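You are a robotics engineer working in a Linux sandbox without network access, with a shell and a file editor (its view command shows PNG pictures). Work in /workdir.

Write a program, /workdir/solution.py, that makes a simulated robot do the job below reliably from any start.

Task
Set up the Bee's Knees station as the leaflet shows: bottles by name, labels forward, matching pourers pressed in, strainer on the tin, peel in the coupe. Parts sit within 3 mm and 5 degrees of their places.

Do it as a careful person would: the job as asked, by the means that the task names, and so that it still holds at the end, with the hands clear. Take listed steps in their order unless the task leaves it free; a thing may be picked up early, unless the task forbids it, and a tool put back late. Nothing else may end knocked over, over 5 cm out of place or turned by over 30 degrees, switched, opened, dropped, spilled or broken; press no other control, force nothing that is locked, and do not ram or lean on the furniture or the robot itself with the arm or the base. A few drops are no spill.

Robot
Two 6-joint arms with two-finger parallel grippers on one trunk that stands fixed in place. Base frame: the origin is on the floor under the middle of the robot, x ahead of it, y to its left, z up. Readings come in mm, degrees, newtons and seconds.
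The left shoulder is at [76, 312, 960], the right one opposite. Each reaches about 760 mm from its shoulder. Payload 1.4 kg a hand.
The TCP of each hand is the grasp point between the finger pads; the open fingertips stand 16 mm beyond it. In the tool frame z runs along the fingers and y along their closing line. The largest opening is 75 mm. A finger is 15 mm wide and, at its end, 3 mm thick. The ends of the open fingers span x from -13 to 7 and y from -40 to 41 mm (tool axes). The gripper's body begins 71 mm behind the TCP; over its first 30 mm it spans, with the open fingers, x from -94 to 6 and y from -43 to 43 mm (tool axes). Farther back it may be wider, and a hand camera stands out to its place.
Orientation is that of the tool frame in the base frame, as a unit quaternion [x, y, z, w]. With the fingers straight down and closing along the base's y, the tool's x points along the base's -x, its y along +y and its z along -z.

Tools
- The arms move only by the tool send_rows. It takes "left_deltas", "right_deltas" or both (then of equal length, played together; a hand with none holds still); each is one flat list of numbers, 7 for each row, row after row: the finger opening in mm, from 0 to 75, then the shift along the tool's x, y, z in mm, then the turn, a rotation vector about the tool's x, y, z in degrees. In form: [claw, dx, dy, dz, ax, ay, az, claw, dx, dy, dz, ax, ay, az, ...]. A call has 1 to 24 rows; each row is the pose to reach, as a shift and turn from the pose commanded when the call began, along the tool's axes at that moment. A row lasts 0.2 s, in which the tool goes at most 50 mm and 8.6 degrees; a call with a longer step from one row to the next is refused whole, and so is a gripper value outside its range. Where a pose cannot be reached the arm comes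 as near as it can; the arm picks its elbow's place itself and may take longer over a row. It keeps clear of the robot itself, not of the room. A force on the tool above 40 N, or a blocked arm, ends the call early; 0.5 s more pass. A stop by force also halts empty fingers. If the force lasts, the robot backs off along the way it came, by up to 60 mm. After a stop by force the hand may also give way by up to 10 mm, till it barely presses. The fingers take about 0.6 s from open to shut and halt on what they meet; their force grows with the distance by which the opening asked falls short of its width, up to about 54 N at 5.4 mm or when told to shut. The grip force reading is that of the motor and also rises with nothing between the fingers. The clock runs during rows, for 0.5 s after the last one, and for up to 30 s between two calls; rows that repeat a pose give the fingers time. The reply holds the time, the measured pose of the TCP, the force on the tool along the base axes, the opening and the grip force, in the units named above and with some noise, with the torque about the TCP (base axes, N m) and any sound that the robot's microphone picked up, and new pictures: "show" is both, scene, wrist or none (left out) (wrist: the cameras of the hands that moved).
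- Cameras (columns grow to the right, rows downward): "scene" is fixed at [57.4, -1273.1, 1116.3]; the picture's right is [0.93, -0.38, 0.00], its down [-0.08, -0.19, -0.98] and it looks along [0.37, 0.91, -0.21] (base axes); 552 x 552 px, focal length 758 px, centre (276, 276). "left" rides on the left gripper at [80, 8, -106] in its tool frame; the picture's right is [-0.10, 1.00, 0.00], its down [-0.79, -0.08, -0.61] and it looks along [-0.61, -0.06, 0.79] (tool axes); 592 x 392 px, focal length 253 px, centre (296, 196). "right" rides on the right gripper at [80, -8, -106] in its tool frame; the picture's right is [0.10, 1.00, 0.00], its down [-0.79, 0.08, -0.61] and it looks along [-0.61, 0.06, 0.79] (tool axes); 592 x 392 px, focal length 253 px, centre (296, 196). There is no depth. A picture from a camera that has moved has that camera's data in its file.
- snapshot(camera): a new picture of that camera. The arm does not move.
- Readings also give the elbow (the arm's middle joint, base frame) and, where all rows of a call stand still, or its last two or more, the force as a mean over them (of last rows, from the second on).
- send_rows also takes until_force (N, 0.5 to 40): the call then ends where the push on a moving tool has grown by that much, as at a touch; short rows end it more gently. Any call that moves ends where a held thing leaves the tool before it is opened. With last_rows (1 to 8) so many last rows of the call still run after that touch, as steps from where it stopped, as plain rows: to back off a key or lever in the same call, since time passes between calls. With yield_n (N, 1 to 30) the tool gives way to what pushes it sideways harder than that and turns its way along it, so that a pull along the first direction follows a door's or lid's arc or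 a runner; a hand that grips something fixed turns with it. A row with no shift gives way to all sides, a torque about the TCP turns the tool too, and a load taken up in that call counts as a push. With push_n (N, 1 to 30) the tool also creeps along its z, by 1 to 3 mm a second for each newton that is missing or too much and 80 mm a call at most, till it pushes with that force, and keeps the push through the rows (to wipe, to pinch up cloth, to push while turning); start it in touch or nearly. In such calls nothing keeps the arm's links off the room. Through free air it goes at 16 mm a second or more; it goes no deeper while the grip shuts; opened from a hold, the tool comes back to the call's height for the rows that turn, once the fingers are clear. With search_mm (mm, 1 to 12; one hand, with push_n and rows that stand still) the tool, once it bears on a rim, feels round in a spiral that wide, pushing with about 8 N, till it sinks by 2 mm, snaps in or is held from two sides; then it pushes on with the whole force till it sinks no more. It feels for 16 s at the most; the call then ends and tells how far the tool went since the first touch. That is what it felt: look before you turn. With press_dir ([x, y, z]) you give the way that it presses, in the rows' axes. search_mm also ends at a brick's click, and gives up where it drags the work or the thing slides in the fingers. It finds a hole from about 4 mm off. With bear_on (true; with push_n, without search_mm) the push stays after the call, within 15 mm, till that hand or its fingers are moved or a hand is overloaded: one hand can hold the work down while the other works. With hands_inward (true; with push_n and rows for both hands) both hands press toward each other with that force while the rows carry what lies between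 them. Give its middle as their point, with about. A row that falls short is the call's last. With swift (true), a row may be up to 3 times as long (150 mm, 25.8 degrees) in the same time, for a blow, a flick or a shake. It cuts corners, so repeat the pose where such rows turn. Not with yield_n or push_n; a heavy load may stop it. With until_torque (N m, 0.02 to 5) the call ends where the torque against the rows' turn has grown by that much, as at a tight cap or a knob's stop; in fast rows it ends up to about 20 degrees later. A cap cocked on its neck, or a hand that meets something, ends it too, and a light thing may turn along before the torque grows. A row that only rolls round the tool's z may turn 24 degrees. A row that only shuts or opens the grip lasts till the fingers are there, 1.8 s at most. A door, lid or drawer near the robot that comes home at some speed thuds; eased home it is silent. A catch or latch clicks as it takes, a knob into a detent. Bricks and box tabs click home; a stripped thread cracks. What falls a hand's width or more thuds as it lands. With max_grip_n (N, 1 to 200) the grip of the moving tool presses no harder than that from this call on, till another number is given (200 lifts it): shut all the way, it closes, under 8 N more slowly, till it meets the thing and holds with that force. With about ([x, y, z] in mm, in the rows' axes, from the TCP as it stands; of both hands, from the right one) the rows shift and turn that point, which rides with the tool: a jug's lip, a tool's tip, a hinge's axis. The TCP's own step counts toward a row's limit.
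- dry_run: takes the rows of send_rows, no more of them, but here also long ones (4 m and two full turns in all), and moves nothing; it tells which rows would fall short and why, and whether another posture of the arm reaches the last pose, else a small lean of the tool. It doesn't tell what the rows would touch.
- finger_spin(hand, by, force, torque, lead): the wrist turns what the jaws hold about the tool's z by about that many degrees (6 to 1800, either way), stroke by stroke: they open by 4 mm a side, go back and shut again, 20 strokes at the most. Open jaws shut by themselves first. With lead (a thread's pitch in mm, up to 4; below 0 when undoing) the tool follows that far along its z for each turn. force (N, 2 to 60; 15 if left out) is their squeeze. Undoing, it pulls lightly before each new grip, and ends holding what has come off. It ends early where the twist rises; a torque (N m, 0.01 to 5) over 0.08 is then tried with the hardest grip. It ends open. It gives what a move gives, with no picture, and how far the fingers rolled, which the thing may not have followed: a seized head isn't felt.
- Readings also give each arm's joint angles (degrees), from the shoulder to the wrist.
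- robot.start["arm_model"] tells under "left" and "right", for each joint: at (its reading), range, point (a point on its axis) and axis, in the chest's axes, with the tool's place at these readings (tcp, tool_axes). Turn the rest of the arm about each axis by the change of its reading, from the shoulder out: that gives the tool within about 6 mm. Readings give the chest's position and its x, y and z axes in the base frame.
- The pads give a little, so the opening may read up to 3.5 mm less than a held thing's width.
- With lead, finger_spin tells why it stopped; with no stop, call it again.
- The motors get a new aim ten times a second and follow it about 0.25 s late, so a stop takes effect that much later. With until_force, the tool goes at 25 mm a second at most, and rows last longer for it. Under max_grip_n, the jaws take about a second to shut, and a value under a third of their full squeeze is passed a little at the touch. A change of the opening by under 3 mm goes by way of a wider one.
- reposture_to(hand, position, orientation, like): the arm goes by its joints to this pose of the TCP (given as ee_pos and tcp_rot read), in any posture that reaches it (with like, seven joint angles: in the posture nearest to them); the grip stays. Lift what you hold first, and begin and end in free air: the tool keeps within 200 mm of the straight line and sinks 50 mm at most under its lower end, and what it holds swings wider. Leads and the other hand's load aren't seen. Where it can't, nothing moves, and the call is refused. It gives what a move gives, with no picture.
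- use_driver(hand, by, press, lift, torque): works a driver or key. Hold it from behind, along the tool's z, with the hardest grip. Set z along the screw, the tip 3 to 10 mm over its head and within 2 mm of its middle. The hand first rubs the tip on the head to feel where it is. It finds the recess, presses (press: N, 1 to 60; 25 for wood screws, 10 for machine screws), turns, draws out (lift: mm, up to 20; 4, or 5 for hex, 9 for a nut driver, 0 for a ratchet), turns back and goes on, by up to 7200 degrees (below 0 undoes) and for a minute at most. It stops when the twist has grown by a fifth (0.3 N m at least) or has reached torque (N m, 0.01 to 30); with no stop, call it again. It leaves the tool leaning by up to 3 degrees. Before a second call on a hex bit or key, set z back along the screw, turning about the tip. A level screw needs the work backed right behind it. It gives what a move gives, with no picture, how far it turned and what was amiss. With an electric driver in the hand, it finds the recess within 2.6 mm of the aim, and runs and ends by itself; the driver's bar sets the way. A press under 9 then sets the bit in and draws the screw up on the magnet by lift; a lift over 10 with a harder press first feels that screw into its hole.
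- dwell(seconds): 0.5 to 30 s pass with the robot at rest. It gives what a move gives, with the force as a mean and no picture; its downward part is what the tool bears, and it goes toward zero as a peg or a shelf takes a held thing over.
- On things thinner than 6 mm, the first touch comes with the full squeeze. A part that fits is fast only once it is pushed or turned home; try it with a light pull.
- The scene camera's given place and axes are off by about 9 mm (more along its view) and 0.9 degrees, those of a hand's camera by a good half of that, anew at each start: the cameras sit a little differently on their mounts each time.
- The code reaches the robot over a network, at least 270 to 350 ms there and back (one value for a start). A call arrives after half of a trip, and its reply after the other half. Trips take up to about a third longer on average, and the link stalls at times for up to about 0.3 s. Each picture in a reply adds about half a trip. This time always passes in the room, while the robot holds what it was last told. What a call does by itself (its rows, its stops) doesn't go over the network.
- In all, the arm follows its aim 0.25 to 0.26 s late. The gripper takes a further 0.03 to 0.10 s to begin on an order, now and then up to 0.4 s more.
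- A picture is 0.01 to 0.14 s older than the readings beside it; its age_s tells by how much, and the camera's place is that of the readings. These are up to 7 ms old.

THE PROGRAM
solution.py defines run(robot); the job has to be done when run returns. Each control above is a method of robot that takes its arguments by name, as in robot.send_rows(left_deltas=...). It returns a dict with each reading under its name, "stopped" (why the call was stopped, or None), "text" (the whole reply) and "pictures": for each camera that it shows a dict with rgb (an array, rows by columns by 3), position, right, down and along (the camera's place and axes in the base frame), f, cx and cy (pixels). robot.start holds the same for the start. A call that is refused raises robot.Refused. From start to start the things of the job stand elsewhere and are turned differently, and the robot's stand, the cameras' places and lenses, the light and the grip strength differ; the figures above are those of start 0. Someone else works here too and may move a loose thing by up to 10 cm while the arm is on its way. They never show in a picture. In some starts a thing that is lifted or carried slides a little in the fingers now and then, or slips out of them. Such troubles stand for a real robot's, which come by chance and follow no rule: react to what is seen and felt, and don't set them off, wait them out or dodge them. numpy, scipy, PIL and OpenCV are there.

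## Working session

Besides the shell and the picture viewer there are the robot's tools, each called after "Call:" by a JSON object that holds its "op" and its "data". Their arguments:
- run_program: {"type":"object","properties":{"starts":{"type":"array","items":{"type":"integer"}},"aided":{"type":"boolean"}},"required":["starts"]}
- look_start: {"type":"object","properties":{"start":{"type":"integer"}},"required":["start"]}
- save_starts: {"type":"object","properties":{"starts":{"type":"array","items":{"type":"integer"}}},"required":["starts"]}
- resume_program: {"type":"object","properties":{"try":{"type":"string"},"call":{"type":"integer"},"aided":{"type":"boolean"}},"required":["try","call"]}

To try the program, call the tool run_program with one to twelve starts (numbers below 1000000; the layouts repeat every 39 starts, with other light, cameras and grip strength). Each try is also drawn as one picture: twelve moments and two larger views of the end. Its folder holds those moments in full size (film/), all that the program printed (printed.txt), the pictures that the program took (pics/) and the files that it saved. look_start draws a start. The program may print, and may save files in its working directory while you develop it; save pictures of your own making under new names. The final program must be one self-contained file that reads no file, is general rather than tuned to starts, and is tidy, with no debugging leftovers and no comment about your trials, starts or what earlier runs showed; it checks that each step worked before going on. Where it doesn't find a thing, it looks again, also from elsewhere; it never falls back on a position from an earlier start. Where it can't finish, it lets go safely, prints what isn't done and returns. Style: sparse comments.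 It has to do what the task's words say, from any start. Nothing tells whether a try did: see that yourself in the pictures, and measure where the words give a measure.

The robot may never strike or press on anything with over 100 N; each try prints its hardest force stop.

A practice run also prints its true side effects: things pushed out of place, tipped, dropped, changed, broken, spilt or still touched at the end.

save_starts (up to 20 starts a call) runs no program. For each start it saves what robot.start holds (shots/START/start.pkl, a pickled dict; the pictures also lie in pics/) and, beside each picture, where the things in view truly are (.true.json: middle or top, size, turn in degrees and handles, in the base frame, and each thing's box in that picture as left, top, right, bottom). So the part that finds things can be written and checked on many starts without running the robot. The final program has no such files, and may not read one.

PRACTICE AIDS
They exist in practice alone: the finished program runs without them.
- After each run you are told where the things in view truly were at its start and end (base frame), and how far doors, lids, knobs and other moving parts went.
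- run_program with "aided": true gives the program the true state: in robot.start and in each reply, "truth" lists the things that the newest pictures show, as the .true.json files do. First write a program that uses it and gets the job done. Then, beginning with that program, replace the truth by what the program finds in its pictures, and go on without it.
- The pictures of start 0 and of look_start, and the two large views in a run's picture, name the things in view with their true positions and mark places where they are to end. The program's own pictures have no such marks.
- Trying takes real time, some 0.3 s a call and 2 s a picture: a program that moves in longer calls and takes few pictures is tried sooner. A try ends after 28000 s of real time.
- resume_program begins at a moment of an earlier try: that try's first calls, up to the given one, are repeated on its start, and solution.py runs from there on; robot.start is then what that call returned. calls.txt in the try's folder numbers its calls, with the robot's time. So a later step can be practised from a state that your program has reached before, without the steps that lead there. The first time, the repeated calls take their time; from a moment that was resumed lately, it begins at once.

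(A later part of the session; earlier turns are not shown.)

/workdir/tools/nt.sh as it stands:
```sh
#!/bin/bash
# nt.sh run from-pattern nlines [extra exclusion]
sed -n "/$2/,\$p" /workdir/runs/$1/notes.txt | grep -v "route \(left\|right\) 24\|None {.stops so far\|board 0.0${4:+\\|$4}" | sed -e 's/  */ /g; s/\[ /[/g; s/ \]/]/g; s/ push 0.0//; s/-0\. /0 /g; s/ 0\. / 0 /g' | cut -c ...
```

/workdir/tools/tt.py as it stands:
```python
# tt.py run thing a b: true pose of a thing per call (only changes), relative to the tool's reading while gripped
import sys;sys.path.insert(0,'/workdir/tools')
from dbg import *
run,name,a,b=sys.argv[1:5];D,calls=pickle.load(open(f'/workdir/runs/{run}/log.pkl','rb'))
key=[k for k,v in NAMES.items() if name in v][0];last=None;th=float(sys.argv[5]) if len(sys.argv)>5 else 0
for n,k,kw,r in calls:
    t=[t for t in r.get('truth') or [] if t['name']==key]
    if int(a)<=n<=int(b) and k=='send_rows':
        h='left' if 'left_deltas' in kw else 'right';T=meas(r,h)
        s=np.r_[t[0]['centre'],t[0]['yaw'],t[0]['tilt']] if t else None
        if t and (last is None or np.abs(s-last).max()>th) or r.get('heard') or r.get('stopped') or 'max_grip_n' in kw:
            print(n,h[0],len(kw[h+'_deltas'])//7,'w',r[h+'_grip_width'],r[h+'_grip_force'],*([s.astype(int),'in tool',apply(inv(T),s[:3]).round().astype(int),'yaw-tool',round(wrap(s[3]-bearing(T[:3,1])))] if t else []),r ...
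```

Call:
{"op": "run_program", "data": {"starts": [14,15,25,26,30,31,1,2,3,6], "aided": true}}

```text
start 14: the program ran to its end; ended at 145 s after 75 calls; force stops 0; side effects: none; picture: runs/032_start14/film.png
truly, at the start (base frame, mm): station board middle [384.0, -70.0, 752.0], turned -90.0 degrees; gin service bottle middle [516.0, 215.0, 825.0], turned 81.0 degrees; lemon service bottle middle [661.0, 268.0, 825.0], turned 56.0 degrees; honey service bottle middle [429.0, 203.0, 825.0], turned -61.0 degrees; gold shaking tin middle [634.0, -379.0, 800.0], turned -75.0 degrees; gold strainer middle [382.0, -354.0, 746.0], turned 177.0 degrees; gold jigger middle [331.0, 150.0, 786.0], turned 162.0 degrees; service coupe middle [373.0, 341.0, 799.0], turned 173.0 degrees; lemon peel curl middle [391.0, -509.0, 752.0], turned -81.0 degrees; green pourer middle [400.0, -259.0, 788.0], turned -90.0 degrees; yellow pourer middle [283.0, -272.0, 782.0], turned -178.0 degrees; orange pourer middle [543.0, -297.0, 782.0], turned 36.0 degrees; peel dish middle [392.0, -508.0, 744.0], turned -101.0 degrees; pourer holder middle [400.0, -260.0, 752.0], turned -90.0 degrees; cobbler cap middle [330.0, -780.0, 752.0], turned -90.0 degrees; station leaflet middle [617.0, -49.0, 873.0], turned -91.0 degrees
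truly, at the end (base frame, mm): station board middle [384.0, -70.0, 752.0], turned -90.0 degrees; gin service bottle middle [516.0, 215.0, 825.0], turned 81.0 degrees; lemon service bottle middle [661.0, 268.0, 825.0], turned 56.0 degrees; honey service bottle middle [429.0, 203.0, 825.0], turned -61.0 degrees; gold shaking tin middle [634.0, -379.0, 800.0], turned -75.0 degrees; gold strainer middle [382.0, -354.0, 746.0], turned 177.0 degrees; gold jigger middle [331.0, 150.0, 786.0], turned 162.0 degrees; service coupe middle [373.0, 341.0, 799.0], turned 173.0 degrees; lemon peel curl middle [391.0, -509.0, 752.0], turned -81.0 degrees; green pourer middle [400.0, -259.0, 788.0], turned -90.0 degrees; yellow pourer middle [283.0, -272.0, 782.0], turned -178.0 degrees; orange pourer middle [543.0, -297.0, 782.0], turned 36.0 degrees; sugar lump middle [330.0, 593.0, 752.0], turned -75.0 degrees; sugar lump middle [330.0, 627.0, 752.0], turned -105.0 degrees; sugar dish middle [330.0, 610.0, 744.0], turned -90.0 degrees; peel dish middle [392.0, -508.0, 744.0], turned -101.0 degrees
Stopped: the right arm could not be calibrated.
Not in place: gin bottle, lemon bottle, honey bottle, green pourer, yellow pourer, orange pourer, tin, strainer, jigger, coupe, peel.
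real 73 cpu 3 calls 75 pics 21

start 15: the program ran to its end; ended at 2833 s after 1517 calls; force stops 0; side effects: none; picture: runs/032_start15/film.png
truly, at the start (base frame, mm): station board middle [490.0, 2.0, 752.0], turned -102.0 degrees; gin service bottle middle [627.0, 290.0, 825.0], turned -108.0 degrees; lemon service bottle middle [519.0, 390.0, 825.0], turned 178.0 degrees; honey service bottle middle [545.0, 266.0, 825.0], turned 73.0 degrees; gold shaking tin middle [704.0, -324.0, 800.0], turned 175.0 degrees; gold strainer middle [477.0, -315.0, 746.0], turned -180.0 degrees; gold jigger middle [430.0, 242.0, 786.0], turned 55.0 degrees; service coupe middle [392.0, 372.0, 799.0], turned -67.0 degrees; lemon peel curl middle [449.0, -423.0, 752.0], turned -41.0 degrees; green pourer middle [519.0, -223.0, 788.0], turned -89.0 degrees; yellow pourer middle [449.0, -224.0, 788.0], turned -89.0 degrees; orange pourer middle [645.0, -324.0, 756.0], turned 20.0 degrees; peel dish middle [450.0, -421.0, 744.0], turned -61.0 degrees; cobbler cap middle [430.0, -730.0, 752.0], turned -90.0 degrees; pourer holder middle [519.0, -224.0, 752.0], turned -89.0 degrees; station leaflet middle [734.0, 0.0, 873.0], turned -90.0 degrees
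truly, at the end (base frame, mm): station board middle [490.0, 2.0, 752.0], turned -102.0 degrees; gin service bottle middle [564.0, 82.0, 834.0], turned -102.0 degrees; lemon service bottle middle [545.0, -11.0, 834.0], turned -104.0 degrees; honey service bottle middle [525.0, -103.0, 834.0], turned -101.0 degrees; gold shaking tin middle [463.0, 105.0, 809.0], turned -151.0 degrees; gold strainer middle [472.0, 142.0, 865.0], turned 77.0 degrees; gold jigger middle [442.0, 11.0, 795.0], turned 0.0 degrees; service coupe middle [422.0, -81.0, 808.0], turned -167.0 degrees; lemon peel curl middle [422.0, -81.0, 829.0], turned 75.0 degrees; green pourer middle [565.0, 83.0, 943.0], turned -100.0 degrees; yellow pourer middle [546.0, -10.0, 943.0], turned -104.0 degrees; orange pourer middle [525.0, -102.0, 943.0], turned -101.0 degrees; sugar lump middle [430.0, 643.0, 752.0], turned -75.0 degrees; peel dish middle [450.0, -421.0, 744.0], turned -61.0 degrees; sugar lump middle [430.0, 677.0, 752.0], turned -105.0 degrees; sugar dish middle [430.0, 660.0, 744.0], turned -90.0 degrees
The station is set up.
real 1656 cpu 144 calls 1517 pics 268

start 25: the program ran to its end; ended at 2377 s after 1292 calls; force stops 0; side effects: none; picture: runs/032_start25/film.png
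truly, at the start (base frame, mm): station board middle [458.0, -3.0, 752.0], turned -91.0 degrees; gin service bottle middle [607.0, 283.0, 825.0], turned -81.0 degrees; lemon service bottle middle [513.0, 367.0, 825.0], turned -84.0 degrees; honey service bottle middle [529.0, 275.0, 825.0], turned -16.0 degrees; gold shaking tin middle [644.0, -293.0, 800.0], turned 34.0 degrees; gold strainer middle [416.0, -303.0, 746.0], turned -178.0 degrees; gold jigger middle [366.0, 194.0, 786.0], turned 108.0 degrees; service coupe middle [412.0, 308.0, 799.0], turned -101.0 degrees; lemon peel curl middle [417.0, -420.0, 752.0], turned -87.0 degrees; green pourer middle [450.0, -209.0, 788.0], turned -90.0 degrees; yellow pourer middle [334.0, -220.0, 782.0], turned 1.0 degrees; orange pourer middle [538.0, -301.0, 782.0], turned 87.0 degrees; peel dish middle [419.0, -420.0, 744.0], turned -107.0 degrees; pourer holder middle [450.0, -210.0, 752.0], turned -90.0 degrees; cobbler cap middle [380.0, -730.0, 752.0], turned -90.0 degrees; station leaflet middle [684.0, 0.0, 873.0], turned -90.0 degrees
truly, at the end (base frame, mm): station board middle [458.0, -2.0, 752.0], turned -91.0 degrees; gin service bottle middle [516.0, 91.0, 834.0], turned -91.0 degrees; lemon service bottle middle [515.0, -4.0, 834.0], turned -91.0 degrees; honey service bottle middle [511.0, -99.0, 834.0], turned -91.0 degrees; gold shaking tin middle [411.0, 94.0, 809.0], turned 79.0 degrees; gold strainer middle [412.0, 131.0, 865.0], turned 88.0 degrees; gold jigger middle [408.0, -1.0, 795.0], turned 38.0 degrees; service coupe middle [406.0, -95.0, 808.0], turned -99.0 degrees; lemon peel curl middle [406.0, -95.0, 829.0], turned 90.0 degrees; green pourer middle [516.0, 92.0, 943.0], turned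 -91.0 degrees; yellow pourer middle [515.0, -3.0, 943.0], turned -89.0 degrees; orange pourer middle [511.0, -98.0, 943.0], turned -91.0 degrees; peel dish middle [419.0, -420.0, 744.0], turned -107.0 degrees; cobbler cap middle [380.0, -730.0, 752.0], turned -90.0 degrees
The station is set up.
real 1405 cpu 99 calls 1292 pics 220

start 26: the program ran to its end; ended at 2480 s after 1352 calls; force stops 0; side effects: none; picture: runs/032_start26/film.png
truly, at the start (base frame, mm): station board middle [380.0, -47.0, 752.0], turned -86.0 degrees; gin service bottle middle [545.0, 206.0, 825.0], turned -97.0 degrees; lemon service bottle middle [453.0, 325.0, 825.0], turned 2.0 degrees; honey service bottle middle [388.0, 176.0, 825.0], turned -96.0 degrees; gold shaking tin middle [637.0, -445.0, 800.0], turned -13.0 degrees; gold strainer middle [377.0, -365.0, 746.0], turned -180.0 degrees; gold jigger middle [372.0, 252.0, 786.0], turned -82.0 degrees; service coupe middle [335.0, 392.0, 799.0], turned 110.0 degrees; lemon peel curl middle [391.0, -464.0, 752.0], turned -62.0 degrees; green pourer middle [400.0, -259.0, 788.0], turned -90.0 degrees; yellow pourer middle [283.0, -266.0, 782.0], turned 23.0 degrees; orange pourer middle [481.0, -373.0, 754.0], turned 2.0 degrees; pourer holder middle [400.0, -260.0, 752.0], turned -90.0 degrees; station leaflet middle [614.0, -49.0, 873.0], turned -90.0 degrees; peel dish middle [393.0, -463.0, 744.0], turned -82.0 degrees
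truly, at the end (base frame, mm): station board middle [380.0, -47.0, 752.0], turned -86.0 degrees; gin service bottle middle [430.0, 51.0, 834.0], turned -86.0 degrees; lemon service bottle middle [437.0, -44.0, 834.0], turned -86.0 degrees; honey service bottle middle [443.0, -139.0, 834.0], turned -86.0 degrees; gold shaking tin middle [324.0, 44.0, 809.0], turned 72.0 degrees; gold strainer middle [322.0, 81.0, 865.0], turned 94.0 degrees; gold jigger middle [330.0, -51.0, 795.0], turned 172.0 degrees; service coupe middle [338.0, -145.0, 808.0], turned 11.0 degrees; lemon peel curl middle [338.0, -145.0, 829.0], turned 94.0 degrees; green pourer middle [430.0, 52.0, 943.0], turned -87.0 degrees; yellow pourer middle [437.0, -43.0, 943.0], turned -86.0 degrees; orange pourer middle [443.0, -138.0, 943.0], turned -86.0 degrees; peel dish middle [393.0, -463.0, 744.0], turned -82.0 degrees
The station is set up.
real 1453 cpu 108 calls 1352 pics 240

start 30: the program ran to its end; ended at 2812 s after 1548 calls; force stops 0; side effects: none; picture: runs/032_start30/film.png
truly, at the start (base frame, mm): station board middle [420.0, -54.0, 752.0], turned -90.0 degrees; gin service bottle middle [626.0, 221.0, 825.0], turned 120.0 degrees; lemon service bottle middle [512.0, 278.0, 825.0], turned 178.0 degrees; honey service bottle middle [413.0, 196.0, 825.0], turned -73.0 degrees; gold shaking tin middle [576.0, -437.0, 800.0], turned -63.0 degrees; gold strainer middle [392.0, -355.0, 746.0], turned -175.0 degrees; gold jigger middle [301.0, 157.0, 786.0], turned -12.0 degrees; service coupe middle [364.0, 359.0, 799.0], turned -61.0 degrees; lemon peel curl middle [405.0, -510.0, 752.0], turned -68.0 degrees; green pourer middle [398.0, -255.0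, 788.0], turned -88.0 degrees; yellow pourer middle [259.0, -194.0, 782.0], turned -44.0 degrees; orange pourer middle [526.0, -252.0, 755.0], turned 169.0 degrees; peel dish middle [407.0, -509.0, 744.0], turned -88.0 degrees; pourer holder middle [398.0, -256.0, 752.0], turned -88.0 degrees; cobbler cap middle [330.0, -780.0, 752.0], turned -90.0 degrees; station leaflet middle [634.0, -50.0, 873.0], turned -90.0 degrees
truly, at the end (base frame, mm): station board middle [420.0, -54.0, 752.0], turned -90.0 degrees; gin service bottle middle [476.0, 41.0, 834.0], turned -91.0 degrees; lemon service bottle middle [476.0, -54.0, 834.0], turned -91.0 degrees; honey service bottle middle [475.0, -149.0, 834.0], turned -90.0 degrees; gold shaking tin middle [369.0, 41.0, 809.0], turned -4.0 degrees; gold strainer middle [370.0, 78.0, 865.0], turned 90.0 degrees; gold jigger middle [371.0, -53.0, 795.0], turned 38.0 degrees; service coupe middle [371.0, -148.0, 808.0], turned 168.0 degrees; lemon peel curl middle [369.0, -149.0, 829.0], turned 90.0 degrees; green pourer middle [476.0, 42.0, 943.0], turned -92.0 degrees; yellow pourer middle [476.0, -53.0, 943.0], turned -89.0 degrees; orange pourer middle [475.0, -148.0, 943.0], turned -91.0 degrees; peel dish middle [407.0, -509.0, 744.0], turned -88.0 degrees
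The station is set up.
real 1719 cpu 126 calls 1548 pics 262

start 31: the program ran to its end; ended at 2371 s after 1279 calls; force stops 0; side effects: none; picture: runs/032_start31/film.png
truly, at the start (base frame, mm): station board middle [457.0, -8.0, 752.0], turned -91.0 degrees; gin service bottle middle [583.0, 282.0, 825.0], turned -102.0 degrees; lemon service bottle middle [590.0, 398.0, 825.0], turned -41.0 degrees; honey service bottle middle [487.0, 240.0, 825.0], turned -61.0 degrees; gold shaking tin middle [661.0, -289.0, 800.0], turned 7.0 degrees; gold strainer middle [443.0, -306.0, 746.0], turned 178.0 degrees; gold jigger middle [357.0, 231.0, 786.0], turned -111.0 degrees; service coupe middle [465.0, 396.0, 799.0], turned -46.0 degrees; lemon peel curl middle [499.0, -433.0, 752.0], turned -57.0 degrees; green pourer middle [434.0, -211.0, 788.0], turned -89.0 degrees; yellow pourer middle [364.0, -212.0, 788.0], turned -89.0 degrees; orange pourer middle [572.0, -191.0, 772.0], turned 163.0 degrees; sugar lump middle [380.0, 643.0, 752.0], turned -75.0 degrees; sugar dish middle [380.0, 660.0, 744.0], turned -90.0 degrees; sugar lump middle [380.0, 677.0, 752.0], turned -105.0 degrees; pourer holder middle [434.0, -212.0, 752.0], turned -89.0 degrees
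truly, at the end (base frame, mm): station board middle [457.0, -8.0, 752.0], turned -91.0 degrees; gin service bottle middle [516.0, 86.0, 834.0], turned -91.0 degrees; lemon service bottle middle [514.0, -8.0, 834.0], turned -90.0 degrees; honey service bottle middle [514.0, -104.0, 834.0], turned -90.0 degrees; gold shaking tin middle [410.0, 88.0, 809.0], turned 47.0 degrees; gold strainer middle [412.0, 126.0, 865.0], turned 89.0 degrees; gold jigger middle [408.0, -8.0, 795.0], turned -142.0 degrees; service coupe middle [407.0, -103.0, 808.0], turned -105.0 degrees; lemon peel curl middle [408.0, -103.0, 829.0], turned 88.0 degrees; green pourer middle [516.0, 87.0, 943.0], turned -91.0 degrees; yellow pourer middle [514.0, -7.0, 943.0], turned -90.0 degrees; orange pourer middle [514.0, -103.0, 943.0], turned -89.0 degrees; sugar lump middle [380.0, 643.0, 752.0], turned -75.0 degrees; sugar lump middle [380.0, 677.0, 752.0], turned -105.0 degrees; sugar dish middle [380.0, 660.0, 744.0], turned -90.0 degrees; cobbler cap middle [380.0, -730.0, 752.0], turned -90.0 degrees
The station is set up.
real 1375 cpu 103 calls 1279 pics 222

start 1: the program ran to its end; ended at 2876 s after 1564 calls; force stops 0; side effects: none; picture: runs/032_start1/film.png
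truly, at the start (base frame, mm): station board middle [478.0, -113.0, 752.0], turned -89.0 degrees; gin service bottle middle [694.0, 190.0, 825.0], turned -139.0 degrees; lemon service bottle middle [554.0, 326.0, 825.0], turned -109.0 degrees; honey service bottle middle [435.0, 147.0, 825.0], turned -89.0 degrees; gold shaking tin middle [642.0, -465.0, 800.0], turned -66.0 degrees; gold strainer middle [475.0, -403.0, 746.0], turned -178.0 degrees; gold jigger middle [554.0, 90.0, 786.0], turned -82.0 degrees; service coupe middle [422.0, 330.0, 799.0], turned 89.0 degrees; lemon peel curl middle [535.0, -548.0, 752.0], turned -84.0 degrees; yellow pourer middle [383.0, -305.0, 782.0], turned 92.0 degrees; orange pourer middle [570.0, -309.0, 788.0], turned -90.0 degrees; sugar lump middle [430.0, 543.0, 752.0], turned -75.0 degrees; sugar dish middle [430.0, 560.0, 744.0], turned -90.0 degrees; sugar lump middle [430.0, 577.0, 752.0], turned -105.0 degrees; peel dish middle [537.0, -548.0, 744.0], turned -104.0 degrees; pourer holder middle [500.0, -310.0, 752.0], turned -90.0 degrees
truly, at the end (base frame, mm): station board middle [478.0, -113.0, 752.0], turned -89.0 degrees; gin service bottle middle [532.0, -18.0, 834.0], turned -88.0 degrees; lemon service bottle middle [535.0, -111.0, 834.0], turned -88.0 degrees; honey service bottle middle [538.0, -206.0, 834.0], turned -88.0 degrees; gold shaking tin middle [427.0, -21.0, 809.0], turned -41.0 degrees; gold strainer middle [426.0, 16.0, 865.0], turned 91.0 degrees; gold jigger middle [429.0, -114.0, 795.0], turned -2.0 degrees; service coupe middle [432.0, -209.0, 808.0], turned -12.0 degrees; lemon peel curl middle [434.0, -209.0, 829.0], turned 92.0 degrees; green pourer middle [532.0, -17.0,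 943.0], turned -89.0 degrees; yellow pourer middle [535.0, -110.0, 943.0], turned -91.0 degrees; orange pourer middle [538.0, -205.0, 943.0], turned -88.0 degrees; sugar lump middle [430.0, 543.0, 752.0], turned -75.0 degrees; sugar lump middle [430.0, 577.0, 752.0], turned -105.0 degrees; sugar dish middle [430.0, 560.0, 744.0], turned -90.0 degrees
The station is set up.
real 1637 cpu 117 calls 1564 pics 280

start 2: the program ran to its end; ended at 2475 s after 1349 calls; force stops 0; side effects: none; picture: runs/032_start2/film.png
truly, at the start (base frame, mm): station board middle [505.0, 0.0, 752.0], turned -90.0 degrees; lemon service bottle middle [514.0, 387.0, 825.0], turned -91.0 degrees; honey service bottle middle [482.0, 208.0, 825.0], turned 7.0 degrees; gold shaking tin middle [619.0, -361.0, 800.0], turned -93.0 degrees; gold strainer middle [477.0, -315.0, 746.0], turned -180.0 degrees; gold jigger middle [409.0, 237.0, 786.0], turned 82.0 degrees; service coupe middle [422.0, 327.0, 799.0], turned 88.0 degrees; lemon peel curl middle [493.0, -437.0, 752.0], turned -89.0 degrees; green pourer middle [505.0, -213.0, 788.0], turned -96.0 degrees; yellow pourer middle [370.0, -219.0, 782.0], turned 26.0 degrees; orange pourer middle [575.0, -220.0, 788.0], turned -96.0 degrees; peel dish middle [495.0, -437.0, 744.0], turned -109.0 degrees; sugar lump middle [430.0, 643.0, 752.0], turned -75.0 degrees; sugar dish middle [430.0, 660.0, 744.0], turned -90.0 degrees; sugar lump middle [430.0, 677.0, 752.0], turned -105.0 degrees; cobbler cap middle [430.0, -730.0, 752.0], turned -90.0 degrees
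truly, at the end (base frame, mm): station board middle [505.0, 0.0, 752.0], turned -90.0 degrees; gin service bottle middle [561.0, 95.0, 834.0], turned -91.0 degrees; lemon service bottle middle [560.0, 0.0, 834.0], turned -90.0 degrees; honey service bottle middle [560.0, -95.0, 834.0], turned -89.0 degrees; gold shaking tin middle [456.0, 95.0, 809.0], turned -46.0 degrees; gold strainer middle [456.0, 132.0, 865.0], turned 90.0 degrees; gold jigger middle [456.0, -1.0, 795.0], turned 92.0 degrees; service coupe middle [454.0, -94.0, 808.0], turned 89.0 degrees; lemon peel curl middle [455.0, -95.0, 829.0], turned 89.0 degrees; green pourer middle [561.0, 95.0, 943.0], turned -91.0 degrees; yellow pourer middle [560.0, 1.0, 943.0], turned -89.0 degrees; orange pourer middle [560.0, -94.0, 943.0], turned -88.0 degrees; sugar lump middle [430.0, 643.0, 752.0], turned -75.0 degrees; sugar lump middle [430.0, 677.0, 752.0], turned -105.0 degrees; sugar dish middle [430.0, 660.0, 744.0], turned -90.0 degrees
The station is set up.
real 1478 cpu 102 calls 1349 pics 230

start 3: the program ran to its end; ended at 2348 s after 1298 calls; force stops 0; side effects: none; picture: runs/032_start3/film.png
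truly, at the start (base frame, mm): station board middle [327.0, 2.0, 752.0], turned -89.0 degrees; gin service bottle middle [403.0, 311.0, 825.0], turned -59.0 degrees; lemon service bottle middle [432.0, 454.0, 825.0], turned -62.0 degrees; honey service bottle middle [399.0, 209.0, 825.0], turned 131.0 degrees; gold shaking tin middle [486.0, -386.0, 800.0], turned 167.0 degrees; gold strainer middle [302.0, -307.0, 746.0], turned 178.0 degrees; gold jigger middle [254.0, 237.0, 786.0], turned -77.0 degrees; service coupe middle [277.0, 357.0, 799.0], turned 32.0 degrees; lemon peel curl middle [325.0, -447.0, 752.0], turned -63.0 degrees; green pourer middle [350.0, -209.0, 788.0], turned -90.0 degrees; yellow pourer middle [229.0, -223.0, 782.0], turned -82.0 degrees; orange pourer middle [420.0, -209.0, 788.0], turned -90.0 degrees; pourer holder middle [350.0, -210.0, 752.0], turned -90.0 degrees; peel dish middle [327.0, -446.0, 744.0], turned -83.0 degrees; station leaflet middle [558.0, 11.0, 873.0], turned -90.0 degrees
truly, at the end (base frame, mm): station board middle [327.0, 2.0, 752.0], turned -89.0 degrees; gin service bottle middle [380.0, 99.0, 834.0], turned -88.0 degrees; lemon service bottle middle [383.0, 3.0, 834.0], turned -89.0 degrees; honey service bottle middle [386.0, -92.0, 834.0], turned -88.0 degrees; gold shaking tin middle [275.0, 97.0, 809.0], turned -122.0 degrees; gold strainer middle [275.0, 135.0, 865.0], turned 91.0 degrees; gold jigger middle [277.0, 0.0, 795.0], turned -95.0 degrees; service coupe middle [279.0, -93.0, 808.0], turned -162.0 degrees; lemon peel curl middle [278.0, -93.0, 829.0], turned 90.0 degrees; green pourer middle [380.0, 100.0, 943.0], turned -88.0 degrees; yellow pourer middle [383.0, 4.0, 943.0],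 turned -88.0 degrees; orange pourer middle [386.0, -91.0, 943.0], turned -88.0 degrees; peel dish middle [327.0, -446.0, 744.0], turned -83.0 degrees; sugar lump middle [280.0, 643.0, 752.0], turned -75.0 degrees; sugar lump middle [280.0, 677.0, 752.0], turned -105.0 degrees; sugar dish middle [280.0, 660.0, 744.0], turned -90.0 degrees
The station is set up.
real 1431 cpu 99 calls 1298 pics 214

start 6: the program ran to its end; ended at 2196 s after 1211 calls; force stops 0; side effects: none; picture: runs/032_start6/film.png
truly, at the start (base frame, mm): station board middle [439.0, -5.0, 752.0], turned -93.0 degrees; gin service bottle middle [593.0, 284.0, 825.0], turned 28.0 degrees; lemon service bottle middle [577.0, 386.0, 825.0], turned 23.0 degrees; honey service bottle middle [465.0, 199.0, 825.0], turned -120.0 degrees; gold shaking tin middle [664.0, -305.0, 800.0], turned -105.0 degrees; gold strainer middle [438.0, -311.0, 746.0], turned -177.0 degrees; gold jigger middle [357.0, 258.0, 786.0], turned 120.0 degrees; service coupe middle [382.0, 379.0, 799.0], turned 32.0 degrees; lemon peel curl middle [436.0, -430.0, 752.0], turned -75.0 degrees; green pourer middle [450.0, -209.0, 788.0], turned -90.0 degrees; yellow pourer middle [318.0, -238.0, 782.0], turned -106.0 degrees; orange pourer middle [520.0, -209.0, 788.0], turned -90.0 degrees; pourer holder middle [450.0, -210.0, 752.0], turned -90.0 degrees; station leaflet middle [657.0, -1.0, 873.0], turned -90.0 degrees; peel dish middle [438.0, -430.0, 744.0], turned -95.0 degrees
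truly, at the end (base frame, mm): station board middle [439.0, -5.0, 752.0], turned -93.0 degrees; gin service bottle middle [499.0, 88.0, 834.0], turned -92.0 degrees; lemon service bottle middle [495.0, -7.0, 834.0], turned -92.0 degrees; honey service bottle middle [491.0, -103.0, 834.0], turned -92.0 degrees; gold shaking tin middle [395.0, 93.0, 809.0], turned -58.0 degrees; gold strainer middle [397.0, 131.0, 865.0], turned 87.0 degrees; gold jigger middle [389.0, -3.0, 795.0], turned 97.0 degrees; service coupe middle [385.0, -97.0, 808.0], turned -75.0 degrees; lemon peel curl middle [386.0, -99.0, 828.0], turned 87.0 degrees; green pourer middle [499.0, 89.0, 943.0], turned -93.0 degrees; yellow pourer middle [495.0, -7.0, 943.0], turned -93.0 degrees; orange pourer middle [491.0, -102.0, 943.0], turned -91.0 degrees; peel dish middle [438.0, -430.0, 744.0], turned -95.0 degrees; cobbler cap middle [380.0, -730.0, 752.0], turned -90.0 degrees
The station is set up.
real 1317 cpu 89 calls 1211 pics 208
```

```bash
cd /workdir; python tools/ev.py 032 2>&1; python tools/bias.py 032 | head -11; sed 's/  */ /g' runs/032_start14/notes.txt | grep -v route | head -30 | cut -c1-150
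```

```text
1: |giB@220 L85 <TROUBLE gin bottle is not where it was> L75 <TROUBLE gin bottle is not where it was> <SET DOWN gin bottle > L65 |leB@375 L55 |hoB@455 R55 |grP@539 R50 R50 |yeP@647 R40 R50 F F R40 |orP@841 R40 R40 |ti@956 <REFIND tin is not where it was> R55 F |st@1074 R10 L10 |ji@1212 L65 |co@1279 L55 |pe@1402 R30 F R20 FINAL st:2.6/0/0 pe:4.5/1/171 ti:2.2/0/0 hoB:2.6/1/0 orP:2.6/1/0 co:2.3/0/0
14: <STOPPED Trouble('right arm could not be calibrated')> FINAL st:- pe:- giB:- grP:- ti:- leB:- yeP:- ji:- hoB:- orP:- co:-
15: <barred left arm has no free way > |giB@114 L55 <barred right arm has no free way > |leB@198 L75 <barred right arm has no free way > <246 None {'right hand out of reach, approached as far as the arm> <barred right arm stopped: right hand out of reach, approache> |hoB@286 L45 F R45 <barred left arm has no free way > |grP@421 R60 L50 |yeP@523 R50 R50 |orP@632 R90 <TROUBLE right hand is held up> F <REFIND orange pourer is not where it was> R90 R40 R40 |ti@881 R55 |st@960 <DOUBT peel 4.78> <REFIND peel is not where it was> <barred right arm has no free way > R20 L0 |ji@1257 L30 |co@1337 L30 |pe@1415 R20 F FINAL st:3.4/-1/0 pe:1.3/-3/173
2: |giB@160 L45 F F |leB@240 L55 |hoB@339 L55 |grP@439 R60 L50 |yeP@546 R30 R50 R60 |orP@732 R50 R50 |ti@843 R45 |st@920 R20 L0 |ji@1086 L30 |co@1170 L45 |pe@1248 R20 F FINAL 
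25: <barred left arm has no free way > |giB@106 L45 |leB@190 L45 |hoB@271 <barred left arm stopped: it is off its way > L55 |grP@364 R50 L40 |yeP@470 R50 R50 |orP@570 R40 R50 R40 |ti@734 R45 |st@816 R10 L0 |ji@967 L30 |co@1049 L30 |pe@1173 R20 <DOUBT jigger 2.0> FINAL 
26: |giB@106 L45 |leB@179 L45 F |hoB@289 R45 F |grP@376 R40 L40 |yeP@477 R20 R40 |orP@583 R70 R40 R40 |ti@758 R45 |st@837 R0 L0 |ji@982 L30 |co@1062 F <REFIND coupe is not where it was> L30 |pe@1175 R20 F R20 <TROUBLE peel is not where it was> R10 FINAL 
3: <barred left arm has no free way > |giB@112 L45 |leB@194 L45 |hoB@276 L45 L45 |grP@423 R40 L40 |yeP@521 R20 L40 |orP@632 R40 R30 |ti@741 R16 |st@820 R0 L0 |ji@996 L15 |co@1076 L15 F |pe@1198 R20 FINAL 
30: <barred left arm has no free way > |giB@103 L45 L45 |leB@246 L75 F |hoB@316 R55 F |grP@408 R40 L40 |yeP@513 R40 R40 |orP@623 R120 L70 R40 R40 |ti@854 R30 |st@928 R10 <958 stopped in row 9 (right hand): the held thing left the tool;> <TROUBLE strainer slipped out of fingers> <REFIND strainer is not where it was> R10 L0 F |ji@1184 R30 |co@1262 L45 |pe@1389 R20 F R20 FINAL 
31: |giB@118 L45 |leB@200 L45 |hoB@289 L55 |grP@375 R50 L50 |yeP@485 R50 R50 |orP@580 R90 F R50 R40 |ti@750 R45 |st@837 R10 L0 |ji@976 L30 |co@1054 L30 |pe@1132 R20 R20 F FINAL st:2.8/0/0 pe:3.0/-1/170 hoB:2.7/1/0 orP:2.7/2/0
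6: |giB@103 L45 F |leB@188 L45 |hoB@273 L55 |grP@360 R50 L40 |yeP@468 L50 R50 |orP@577 R40 R40 |ti@680 R55 |st@764 R10 L0 |ji@933 L15 |co@1016 L30 F |pe@1105 R20 F FINAL pe:2.6/0/166
strainer 9 mean [ 0.1  1.2 -1.  -0.2] sd [1.2 1.  0.  0.4] max 3.5
peel 9 mean [ 0.1  1.  -0.1 -0.4] sd [0.8 1.7 0.3 1.2] max 4.3
gin bottle 9 mean [ 0.2 -0.  -1.   0.1] sd [0.8 0.8 0.  0.7] max 2.0
green pourer 9 mean [ 0.3  0.  -0.5 -0.1] sd [0.8 0.8 0.  1.1] max 1.8
tin 9 mean [ 0.1  0.7 -1.   0. ] sd [0.8 0.9 0.  0. ] max 2.4
lemon bottle 9 mean [ 0.   0.4 -1.   0. ] sd [0.8 0.7 0.  0.9] max 1.8
yellow pourer 9 mean [ 0.1  0.5 -0.5  0.2] sd [0.7 0.7 0.  1.3] max 1.8
jigger 9 mean [ 0.5  0.5 -1.5  0. ] sd [0.7 0.5 0.  0. ] max 2.2
honey bottle 9 mean [ 0.2  0.5 -1.   0.7] sd [0.6 1.4 0.  0.5] max 2.8
orange pourer 9 mean [ 0.2  0.5 -0.5  0.9] sd [0.6 1.4 0.  1. ] max 2.7
coupe 9 mean [-0.3  0.8 -1.   0. ] sd [0.7 1.  0.  0. ] max 2.5
7 look left board 169.9 0.7 1.04 [-4.9 2.2 0.1 -0.7 0.5 -0.5]
10 look left board 159.8 0.51 1.0 [ 0.9 2. 1.4 -0.2 -0.3 0.1]
13 look left board 197.4 0.63 1.56 [ 1.1 -0.6 -0.8 0.2 -0.1 0. ]
18 look left board 122.4 0.6 1.43 [-2.9 -1.3 -0.9 -0.1 0.3 -0.3]
21 look left board 169.8 0.53 1.42 [0.1 0.6 0.5 0.1 0.1 0.1]
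24 look left board 204.3 0.63 0.76 [ 0. -0.2 -0.1 -0. -0.1 -0. ]
27 look left board 171.6 0.61 1.66 [ 1.4 -0.1 0.8 -0.1 -0.2 0.1]
32 look right board 142.0 0.43 3.6 [-20.9 -3.5 -3.1 -3.9 2.6 0.5]
36 look right board 237.5 0.71 1.77 [ -6. -16.2 -1.6 -1.1 0.1 -0.5]
39 look right board 112.6 0.51 5.1 [ 4.8 1.4 7.3 0.4 0.2 -0.4]
42 look right board 208.1 0.39 6.78 [-4.6 0.7 -5. 0. -0.4 0.2]
46 look right board 166.0 0.21 2.67 [-3.3 -1.9 -4.5 -0.3 0.2 -0.2]
 doubt board 0.08 1.48
49 look right board 189.6 0.2 3.3 [-3.6 -7.6 -0.5 -0.4 0.4 -0.2]
 doubt board 0.18 1.77
52 look right board 204.7 0.38 7.13 [-13.6 -6.3 0.7 -0. 1.1 -0.2]
 doubt board 0.12 2.71
56 look right board 168.3 0.13 2.15 [ 0.6 -0.8 -0.2 -0.2 -0.1 -0.4]
 doubt board 0.07 4.31
59 look right board 171.8 0.11 2.7 [ 3.6 -0.5 2.6 -0.1 -0.4 0.1]
62 look right board 159.4 0.23 4.52 [-1.8 -3.3 -5.1 -0.3 0.1 -0.3]
 doubt board 0.08 5.78
65 look right board 192.3 0.47 6.63 [-5.7 1.9 -1.8 0.4 -0.1 0.1]
68 look right board 176.7 0.67 4.28 [-3. -2.1 -1.4 0.1 0.2 0.1]
71 look right board 154.4 0.52 4.15 [-0.2 -1.7 1.1 -0. -0.2 -0.2]
74 look right board 186.4 0.19 1.74 [-0.3 1.4 -0.2 0.2 0.1 0. ]
STOPPED Trouble('the right arm could not be calibrated')
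END 75
```

```bash
cd /workdir && python tools/tt.py 032_start1 'peel' 1400 1564 0.5 | cut -c1-120 | awk 'NR<6 || NR>12' | head -70; bash tools/nt.sh 032_start1 'CHECKPOINT 1402' 60 'step\|pin \|doubt\|look' | cut -c1-150
```

```text
1400 r 7 w 0.0 43.8 [ 535 -548  752  -84  176] in tool [-260 -142  293] yaw-tool -103  
1426 r 3 w 15.3 6.5 [ 535 -548  752  -85  177] in tool [16  2 11] yaw-tool -90  
1428 r 2 w 15.3 6.6 [ 533 -549  763  -85  177] in tool [15  1 13] yaw-tool -90  
1429 r 6 w 15.3 6.4 [ 533 -549  818  -85  177] in tool [14  1 13] yaw-tool -90  
1432 r 18 w 15.3 7.1 [ 467 -276 1002  -13  173] in tool [ 6 -3 16] yaw-tool -90  
1456 r 1 w 15.3 5.8 [ 433 -210  831   93  173] in tool [ 6  3 13] yaw-tool -89  
1457 r 1 w 15.3 6.2 [ 433 -210  829   93  173] in tool [ 7  3 13] yaw-tool -90  
1458 r 1 w 15.3 6.8 [ 433 -209  829   93  173] in tool [ 6  3 12] yaw-tool -90  
1462 r 3 w 24.1 0.1 [ 433 -209  829   94  173] in tool [ 7  2 12] yaw-tool -88  
1463 l 8 w 0.0 0.1 [ 434 -210  828   96  169] in tool [-109  153  144] yaw-tool 158  
1464 l 18 w 0.0 0.2 [ 435 -210  828   97  169] in tool [-398 -430   95] yaw-tool 47  
1466 r 9 w 24.1 0.1 [ 434 -210  828   97  166] in tool [27  6 87] yaw-tool -86  
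1491 r 3 w 14.6 7.0 [ 435 -210  828   99  166] in tool [ 4  2 12] yaw-tool -87  
1492 r 1 w 14.6 7.5 [ 433 -210  829   99  166] in tool [ 4  2 13] yaw-tool -87  
1493 r 2 w 14.6 6.8 [ 435 -210  842   99  166] in tool [ 6  2 13] yaw-tool -87  
1494 r 6 w 14.6 7.5 [ 434 -209  897   99  166] in tool [ 5  2 13] yaw-tool -87  
1497 r 5 w 14.6 7.0 [ 429 -206  897   94  172] in tool [ 4  2 12] yaw-tool -87  
1498 r 2 w 14.6 7.7 [ 431 -206  889   94  172] in tool [ 4  2 13] yaw-tool -86  
1499 r 1 w 14.6 6.7 [ 431 -209  887   93  172] in tool [ 4  2 13] yaw-tool -87  
1503 l 9 w 0.0 0.0 [ 430 -209  887   93  172] in tool [ 81 -93 184] yaw-tool 7  
1507 l 12 w 0.0 0.1 [ 430 -209  886   93  172] in tool [ -46 -119  237] yaw-tool 39  
1513 r 6 w 14.6 7.1 [ 430 -209  836   93  171] in tool [ 3  2 12] yaw-tool -86  
1514 r 1 w 14.6 6.7 [ 430 -209  835   93  171] in tool [ 4  2 12] yaw-tool -86  
1515 r 1 w 14.6 6.5 [ 430 -209  833   93  171] in tool [ 4  3 13] yaw-tool -86  
1516 r 1 w 14.6 7.3 [ 430 -209  830   93  171] in tool [ 3  3 13] yaw-tool -86  
1517 r 1 w 14.6 6.9 [ 433 -208  829   93  171] in tool [ 3  2 13] yaw-tool -86  
1518 r 1 w 14.6 6.5 [ 433 -209  829   93  171] in tool [ 3  2 12] yaw-tool -86  
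1522 r 3 w 23.8 0.0 [ 434 -209  829   92  171] in tool [ 8  2 14] yaw-tool -88  
CHECKPOINT 1402 peel
 refit peel 213.0 0.5 0.47 [0.9 -0.4 1.4 0 0.6 -1.] far 1.0
 refit peel 213.0 0.5 0.47 [0. 0 0.1 0 0 -0.] far 1.0
 in place? peel [-102.5 340.9 77.3 -0.1 0 -4.8]
 plan peel cost 3.39 1.91 1.48
MOVE peel right [4.5 0 21.] 150.0 to [419.1 -213.3 820.5] -89.3
 refit peel 72.0 0.51 0.48 [-1.5 0.5 0.3 -0.1 0.2 0.1] far 1.01
 refit peel 80.0 0.39 0.37 [-0.7 0.2 0.1 -0.1 0.1 -0.1] far 1.02
 gripped 15.3 15.0
 refit peel 51.0 0.29 0.15 [-0.4 -0.5 0.7 -0.2 0.5 0.1] far 1.6
 FAR 0.37 0.29 [0.2 -0.9 0 -5.5 -1. -2.5]
 slid [-1.1 0.2 0 0.1 -2.9 2.7]
 refit coupe 369.0 0.38 0.32 [0.2 0 -0.4 -0.2 0 0.] far 1.01
 refit peel 160.0 0.33 0.23 [-1.5 -1.8 1. -2.1 3. -0.2] far 1.12
 slid [-2.2 0.6 -1. 0.5 -1.9 2.7]
 down 0.29
 refit peel 204.5 0.46 0.42 [2.8 -2.7 -0.7 -9.5 -11.9 6.7] far 1.0
 in place? peel [-1.8 1. -0.4 1.3 0.1 -5.6]
 plan peel cost 2.84 1.65 1.19
MOVE peel right [3.1 0 20.9] 160.0 to [419.3 -213.3 820.1] -89.3
 refit peel 73.5 0.35 0.33 [0.9 0.9 0.8 0.2 -0.2 -0.1] far 0.99
 refit peel 64.0 0.31 0.26 [0.4 0.1 -0.3 0.1 0 0.5] far 0.95
 gripped 14.6 15.0
 refit peel 45.5 0.29 0.24 [0.9 0.2 -0.3 0.7 -0.7 0.1] far 0.91
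 slid [-0.1 -0.6 -1.1 -0.1 -0.2 0.1]
 refit coupe 374.5 0.4 0.34 [0.3 0 0.4 -0.2 -0.1 0.] far 0.99
 refit peel 163.0 0.31 0.22 [-0.5 -0.8 0.6 -0.4 1.2 0.4] far 0.91
 slid [-0.8 -0.5 -1.8 0 0 -0.2]
 down 0.63
 refit peel 209.0 0.51 0.5 [-0.4 -0.4 -0.7 -0.6 0.2 1.2] far 1.0
 refit peel 209.0 0.51 0.5 [0 0 0 0 0 -0.] far 1.0
 in place? peel [-1.7 -0.5 -0.8 0.1 0 -1.]
 refit gin bottle 384.8 0.47 0.35 [-0.3 0.2 -0.5 0.2 0.1 1.4] far 1.01
 in place? gin bottle [0.3 0.6 0.9 -0.3 -0.1 -1.5]
 refit lemon bottle 344.4 0.54 0.43 [-0.3 0.3 -1. 0.4 0.5 0.3] far 1.0
 in place? lemon bottle [-1. -0.5 1.5 -0.3 -0.4 -0.9]
 refit honey bottle 368.2 0.48 0.42 [-0.7 1.2 0.5 0.6 0.2 -0.5] far 1.0
 in place? honey bottle [-0.6 -1.4 0 -0.6 -0.2 -0.4]
 refit green pourer 345.6 0.55 0.53 [0.1 -0.5 0.3 -0.3 -0.1 1.2] far 1.0
 in place? green pourer [-0.1 0.2 0.1 0.3 0.1 0.]
 refit yellow pourer 345.4 0.57 0.54 [-1. -0.7 0.2 -0.4 0 0.3] far 1.0
 in place? yellow pourer [-0.3 -0.4 -0.2 0.4 0 1.3]
 refit orange pourer 260.8 0.51 0.51 [0. 0.6 -0.2 0.3 -0.1 -0.8] far 1.0
 in place? orange pourer [0 0.2 -0.2 -0.3 0.1 -0.4]
 refit tin 231.9 0.42 0.38 [-0.9 1.1 -1.5 0.8 0.4 -0.] far 1.02
 in place? tin [0.4 0.7 2.3 -0.7 -0.3 0.]
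 refit strainer 336.0 0.71 0.69 [0.4 0 -0.2 0.2 -0.1 -0.1] far 1.0
 in place? strainer [0.3 0.8 -0.5 -0.2 0.1 0.3]
 refit jigger 248.6 0.43 0.37 [0.3 -0.8 0.4 -1. 0.1 -0.] far 0.99
 in place? jigger [-0.6 -0.4 0.8 1. -0.2 -0.]
 refit coupe 391.5 0.52 0.46 [-1.1 -0.4 -0.7 -0.3 0.5 -0.] far 1.0
 in place? coupe [-0.8 0.2 1.2 0.6 -0.4 -0.]
 refit peel 290.0 0.44 0.44 [0.2 -0.3 -0.1 -1.5 0 0.1] far 1.0
 in place? peel [-2. -0.5 -0.7 0.2 0 -1.2]
 in place? gin bottle [0.3 0.6 0.4 -0.1 0 -0.1]
 in place? lemon bottle [-0.6 -0.7 0.5 0.1 0.1 -0.6]
 in place? honey bottle [-1. -1. 0.5 0 0 -1.]
 in place? green pourer [-0.1 -0.1 0.3 0 0 1.3]
 in place? yellow pourer [-1.3 -0.8 0 0 0 1.6]
 in place? orange pourer [-0.1 0.6 -0.4 0 0. -1.2]
```

```bash
cd /workdir && bash tools/nt.sh 032_start1 'CHECKPOINT 220' 34 'step\|pin \|doubt\|look' | cut -c1-130; echo ...; bash tools/nt.sh 032_start1 'CHECKPOINT 647' 50 'step\|pin \|doubt\|look' | cut -c1-150; grep -a "search" runs/032_start1/notes.txt | sed 's/  */ /g' | cut -c1-110 | head -40
```

```text
CHECKPOINT 220 gin bottle
 refit gin bottle 379.6 0.53 0.38 [0.8 1.8 0.3 0.5 -0.3 -3.9] far 1.0
 refit gin bottle 379.6 0.53 0.38 [0 0.1 0 0. 0 -0.] far 1.0
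 faces [4. -3. 0 0.]
 in place? gin bottle [-163.3 -205.6 10. 0 0 51.]
 plan gin bottle cost 1.38 1.35 0.03
MOVE gin bottle left [-2.4 -6.7 156.9] 95.0 to [521.8 -21.5 750.] -89.3
 refit gin bottle 39.8 0.16 0.15 [1.2 0.5 1.2 0.1 -0.2 -0.] far 1.09
TROUBLE the gin bottle is not where it was
 refit gin bottle 384.4 0.51 0.39 [0. 0.9 0.6 0 -0.4 1.3] far 1.0
 refit gin bottle 384.4 0.5 0.38 [0.3 0 -0.1 0 -0.3 -0.1] far 0.99
 faces [4. -3. 0 0.]
 in place? gin bottle [-162.7 -206.6 10. 0 0 49.8]
 plan gin bottle cost 1.58 0.57 1.01
MOVE gin bottle left [3.6 -6.3 159.5] 105.0 to [521.8 -21.5 750.] -89.3
 refit gin bottle 41.0 0.25 0.18 [1.3 0.4 2.4 0.1 0 0.] far 0.87
 refit gin bottle 45.2 0.25 0.19 [-0.6 -0.8 -1. -0.1 0 0.1] far 1.12
 gripped 30.3 30.0
 refit gin bottle 52.4 0.21 0.03 [0.3 -0.3 -0.4 0 0 -0.2] far 1.06
TROUBLE the gin bottle is not where it was
SET DOWN gin bottle [685.2 184.7 741.4]
 refit gin bottle 52.4 0.22 0.04 [0.2 -0.4 -0.5 -0.1 0 -0.2] far 1.01
 down -2.88
 refit gin bottle 582.0 0.58 0.37 [0 1.8 0 0.4 0.2 -0.2] far 1.0
 refit gin bottle 582.0 0.58 0.37 [0. 0.1 0 0.1 0 -0.] far 1.0
 faces [4. -3. 0 0.]
 in place? gin bottle [-164.9 -206.7 10. 0 0. 49.9]
 plan gin bottle cost 2.93 2.65 0.28
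MOVE gin bottle left [2.5 -6.8 161.7] 115.0 to [521.8 -21.5 750.] -89.3
 refit gin bottle 43.4 0.37 0.36 [-2.2 1.1 0.1 0.1 0.1 -0.2] far 0.99
 refit gin bottle 54.4 0.25 0.19 [0. 0.1 1.5 -0.1 0.1 0.3] far 1.08
 gripped 29.6 30.0
 refit gin bottle 53.4 0.27 0.17 [0.9 -1. -0.8 -0.1 -0.1 0.6] far 1.11
 slid [-0.2 -0.7 0.6 0 0.2 -0.5]
...
CHECKPOINT 647 yellow pourer
 refit yellow pourer 287.2 0.49 0.38 [-0.6 -0.5 -1.1 -0.8 0.9 -2.4] far 1.0
 spout [(115, 0), (115, 1), (94, 32), (93, 89), (95, 128), (95, 130), (88, -176), (89, -164), (87, -129), (89, -105), (96, -28), (113, -6)]
 refit yellow pourer 285.0 0.49 0.38 [0. -0.1 0 -0.2 0 -0.5] far 1.0
 in place? yellow pourer [153.3 195. 161.9 0 0 179.8]
 plan yellow pourer cost 7.37 1.16 6.2
MOVE yellow pourer right [3.2 3.8 40.1] 140.0 to [523.4 -115.5 901.9] -179.0
 refit yellow pourer 91.4 0.53 0.5 [0.4 0.5 0.6 0.2 -0.4 -0.1] far 0.99
 refit yellow pourer 93.4 0.54 0.52 [-0.3 0 -0.5 0 -0.1 0.2] far 1.0
 gripped 28.6 29.0
 refit yellow pourer 71.5 0.39 0.32 [0.3 -0.3 0.1 -0.3 0.1 0.] far 1.02
 slid [0.7 1.1 -1.3 -0.1 -0.2 0.1]
 refit lemon bottle 341.0 0.56 0.41 [0 -0.4 -0.5 0 0.1 0.1] far 1.01
 refit yellow pourer 240.5 0.46 0.44 [-1.4 -2. 0.6 -0.7 0.8 -0.] far 1.01
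 slid [-0.1 -0.3 -1.9 -0.8 0.6 0.1]
 down 2.67
 refit yellow pourer 251.6 0.5 0.44 [0.8 0.4 -1.8 0.6 0.3 2.6] far 0.99
 spout [(96, 0), (96, 1), (76, 65), (80, 89), (80, 121), (79, 136), (75, -176), (84, -140), (77, -97), (77, -96), (79, -76), (97, 0)]
 refit yellow pourer 252.0 0.5 0.45 [-0.1 0.1 0 0.1 0.1 -0.6] far 1.01
 in place? yellow pourer [-1.9 1.3 -1.3 0 0 88.4]
 plan yellow pourer cost 1.43 0.71 0.71
MOVE yellow pourer right [5.9 -2.1 39.1] 130.0 to [523.4 -115.9 901.3] -88.94
 refit yellow pourer 87.6 0.47 0.44 [0.7 0.2 0.2 0.2 -0.2 -0.5] far 0.98
 refit yellow pourer 85.6 0.41 0.38 [0.5 -0.7 -0.9 0 -0.1 -0.1] far 0.98
 gripped 28.6 29.0
 refit yellow pourer 79.2 0.32 0.29 [0.9 0.5 0 0.2 -0.1 -0.] far 1.19
 FAR 0.39 0.38 [5.3 -0.5 -0.8 -0.1 -0.4 -1.9]
 slid [4.4 -0.1 1.8 0.1 -0.5 2.]
 refit lemon bottle 351.2 0.53 0.4 [0 -0.2 0 0 0 -0.2] far 1.0
 refit yellow pourer 284.9 0.27 0.22 [0.7 -2.2 -0.4 0 -0.2 -0.8] far 1.66
 FAR 0.44 0.44 [-1.4 -7. 1.3 0 -0.4 -0.6]
 slid [-2.6 1.7 0.6 -0.3 -0.5 2.6]
 refit lemon bottle 181.8 0.37 0.33 [0.3 0.1 0.1 -0.1 -0.1 0.1] far 0.97
 refit yellow pourer 259.9 0.44 0.43 [0.2 -0.9 0 -1.1 -0.2 0.2] far 0.99
 slid [-2.8 1.6 0.5 -0.4 0.6 2.4]
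 down 3.74
 refit yellow pourer 269.8 0.53 0.42 [0.2 0.2 -1.8 -0.5 0.1 -0.2] far 0.99
 spout [(111, 2), (106, 5), (96, 36), (91, 83), (95, 122), (91, 145), (89, 179), (88, -148), (85, -121), (89, -88), (91, -56), (103, -17)]
 refit yellow pourer 269.2 0.53 0.42 [0.1 0 0 0 -0.1 1.] far 1.0
 in place? yellow pourer [0.1 -0.1 -1.7 0 0 -2.8]
 plan yellow pourer cost 1.29 0.62 0.67
MOVE yellow pourer right [3.2 -3.8 40.1] 140.0 to [523.7 -115.9 901.5] -88.98
 refit yellow pourer 87.0 0.56 0.52 [1.4 0 -0.3 0 -0.1 -0.1] far 1.01
 refit yellow pourer 86.2 0.55 0.53 [-0.6 1.5 -0.5 0.1 0.1 -0.5] far 1.01
 gripped 28.9 29.0
 pressed 0.0 -0.3 
 pressed 0.0 -0.79 
 pressed 0.0 -0.69 
 REPLY 824 None {'heard': 'snap'}
 pressed 2.0 -1.96 snap
 search holder [ 486.6 -314. 741. ] 89.43 0.11 q 0.64 0.56 100.67 210.0 4
 search tin [ 628.9 -471.5 739.3] 0.0 0.51 q 0.49 0.39 146.83 377.2 4
 search jigger [544.3 85.3 739.9] -0.0 0.89 q 0.6 0.5 137.49 318.2 4
 search strainer [ 498.4 -406.5 741. ] -178.86 0.32 q 0.71 0.7 181.77 360.0 4
 search dish [ 522.2 -553.2 739.9] 0.0 0.09 q 0.85 0.83 96.49 160.0 4
 search coupe [414.4 326. 739.9] 0.0 0.39 q 0.64 0.42 179.28 420.5 4
 search green pourer [ 485.5 -314.8 746.9] -81.67 2.43 q 0.52 0.45 97.12 272.8 4
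 search yellow pourer [ 370.8 -307.2 741.2] 94.4 1.19 q 0.56 0.51 122.93 315.6 4
 search orange pourer [ 557.6 -315.5 747.3] -92.6 0.97 q 0.51 0.44 126.3 349.8 4
 search peel [ 481.7 -109.7 754.2] 94.34 0.2 q 0.16 0.0 14.98 132.0 4
 search peel [ 476.5 -387.8 736.1] 125.64 0.93 q 0.14 0.06 16.5 128.5 4
 search peel [ 513.9 -382.4 746.4] 129.31 0.07 q 0.09 0.04 12.88 217.5 4
 search peel [535.9 330.2 765.3] 143.76 3.43 q 0.1 0.06 22.87 273.0 4
 search peel [ 620.9 -457. 742.4] 147.85 0.57 q 0.31 0.12 13.05 53.0 3
 search peel [ 623.1 -454. 749.2] 18.6 0.13 q 0.16 0.0 4.88 58.0 2
 search gin bottle [546.6 321.4 739.5] -19.37 0.17 q 0.51 0.46 135.93 375.6 4
 search gin bottle [425.3 142.8 739.9] 91.28 0.35 q 0.54 0.53 143.55 376.0 4
 search gin bottle [684.3 182.4 740.3] 43.61 0.53 q 0.48 0.42 127.53 384.8 4
 search peel [ 477.5 -113.8 758.1] 90.01 0.5 q 0.21 0.06 28.74 207.0 4
 search peel [ 519. -379. 751.1] 9.46 0.53 q 0.11 0.08 25.7 282.0 4
 search peel [ 479.4 -384.8 736.1] 109.25 0.93 q 0.17 0.02 17.67 130.0 4
 search peel [ 367.1 -279.2 768.5] 44.8 0.17 q 0.05 0.01 9.65 282.5 4
 search peel [ 624.4 -454.6 744.7] 18.94 0.18 q 0.16 0.0 4.79 60.0 2
 search peel [478.3 -91.3 760.9] 81.93 2.71 q 0.14 0.1 36.1 328.0 4
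 search peel [ 516.3 -372.5 749. ] 87.98 0.31 q 0.11 0.05 21.33 249.5 4
 search peel [ 622.6 -459.7 744. ] 150.0 0.0 q 0.0 0.0 0.0 0.0 0
 search peel [ 378.2 -265.3 768.3] 109.54 0.66 q 0.12 0.01 23.25 279.0 4
 search peel [ 520.7 -553.7 741.8] 96.54 0.58 q 0.43 0.41 86.81 265.5 4
 search tin [ 652.3 -565.2 739.8] 0.0 0.46 q 0.52 0.4 145.79 380.2 4
```

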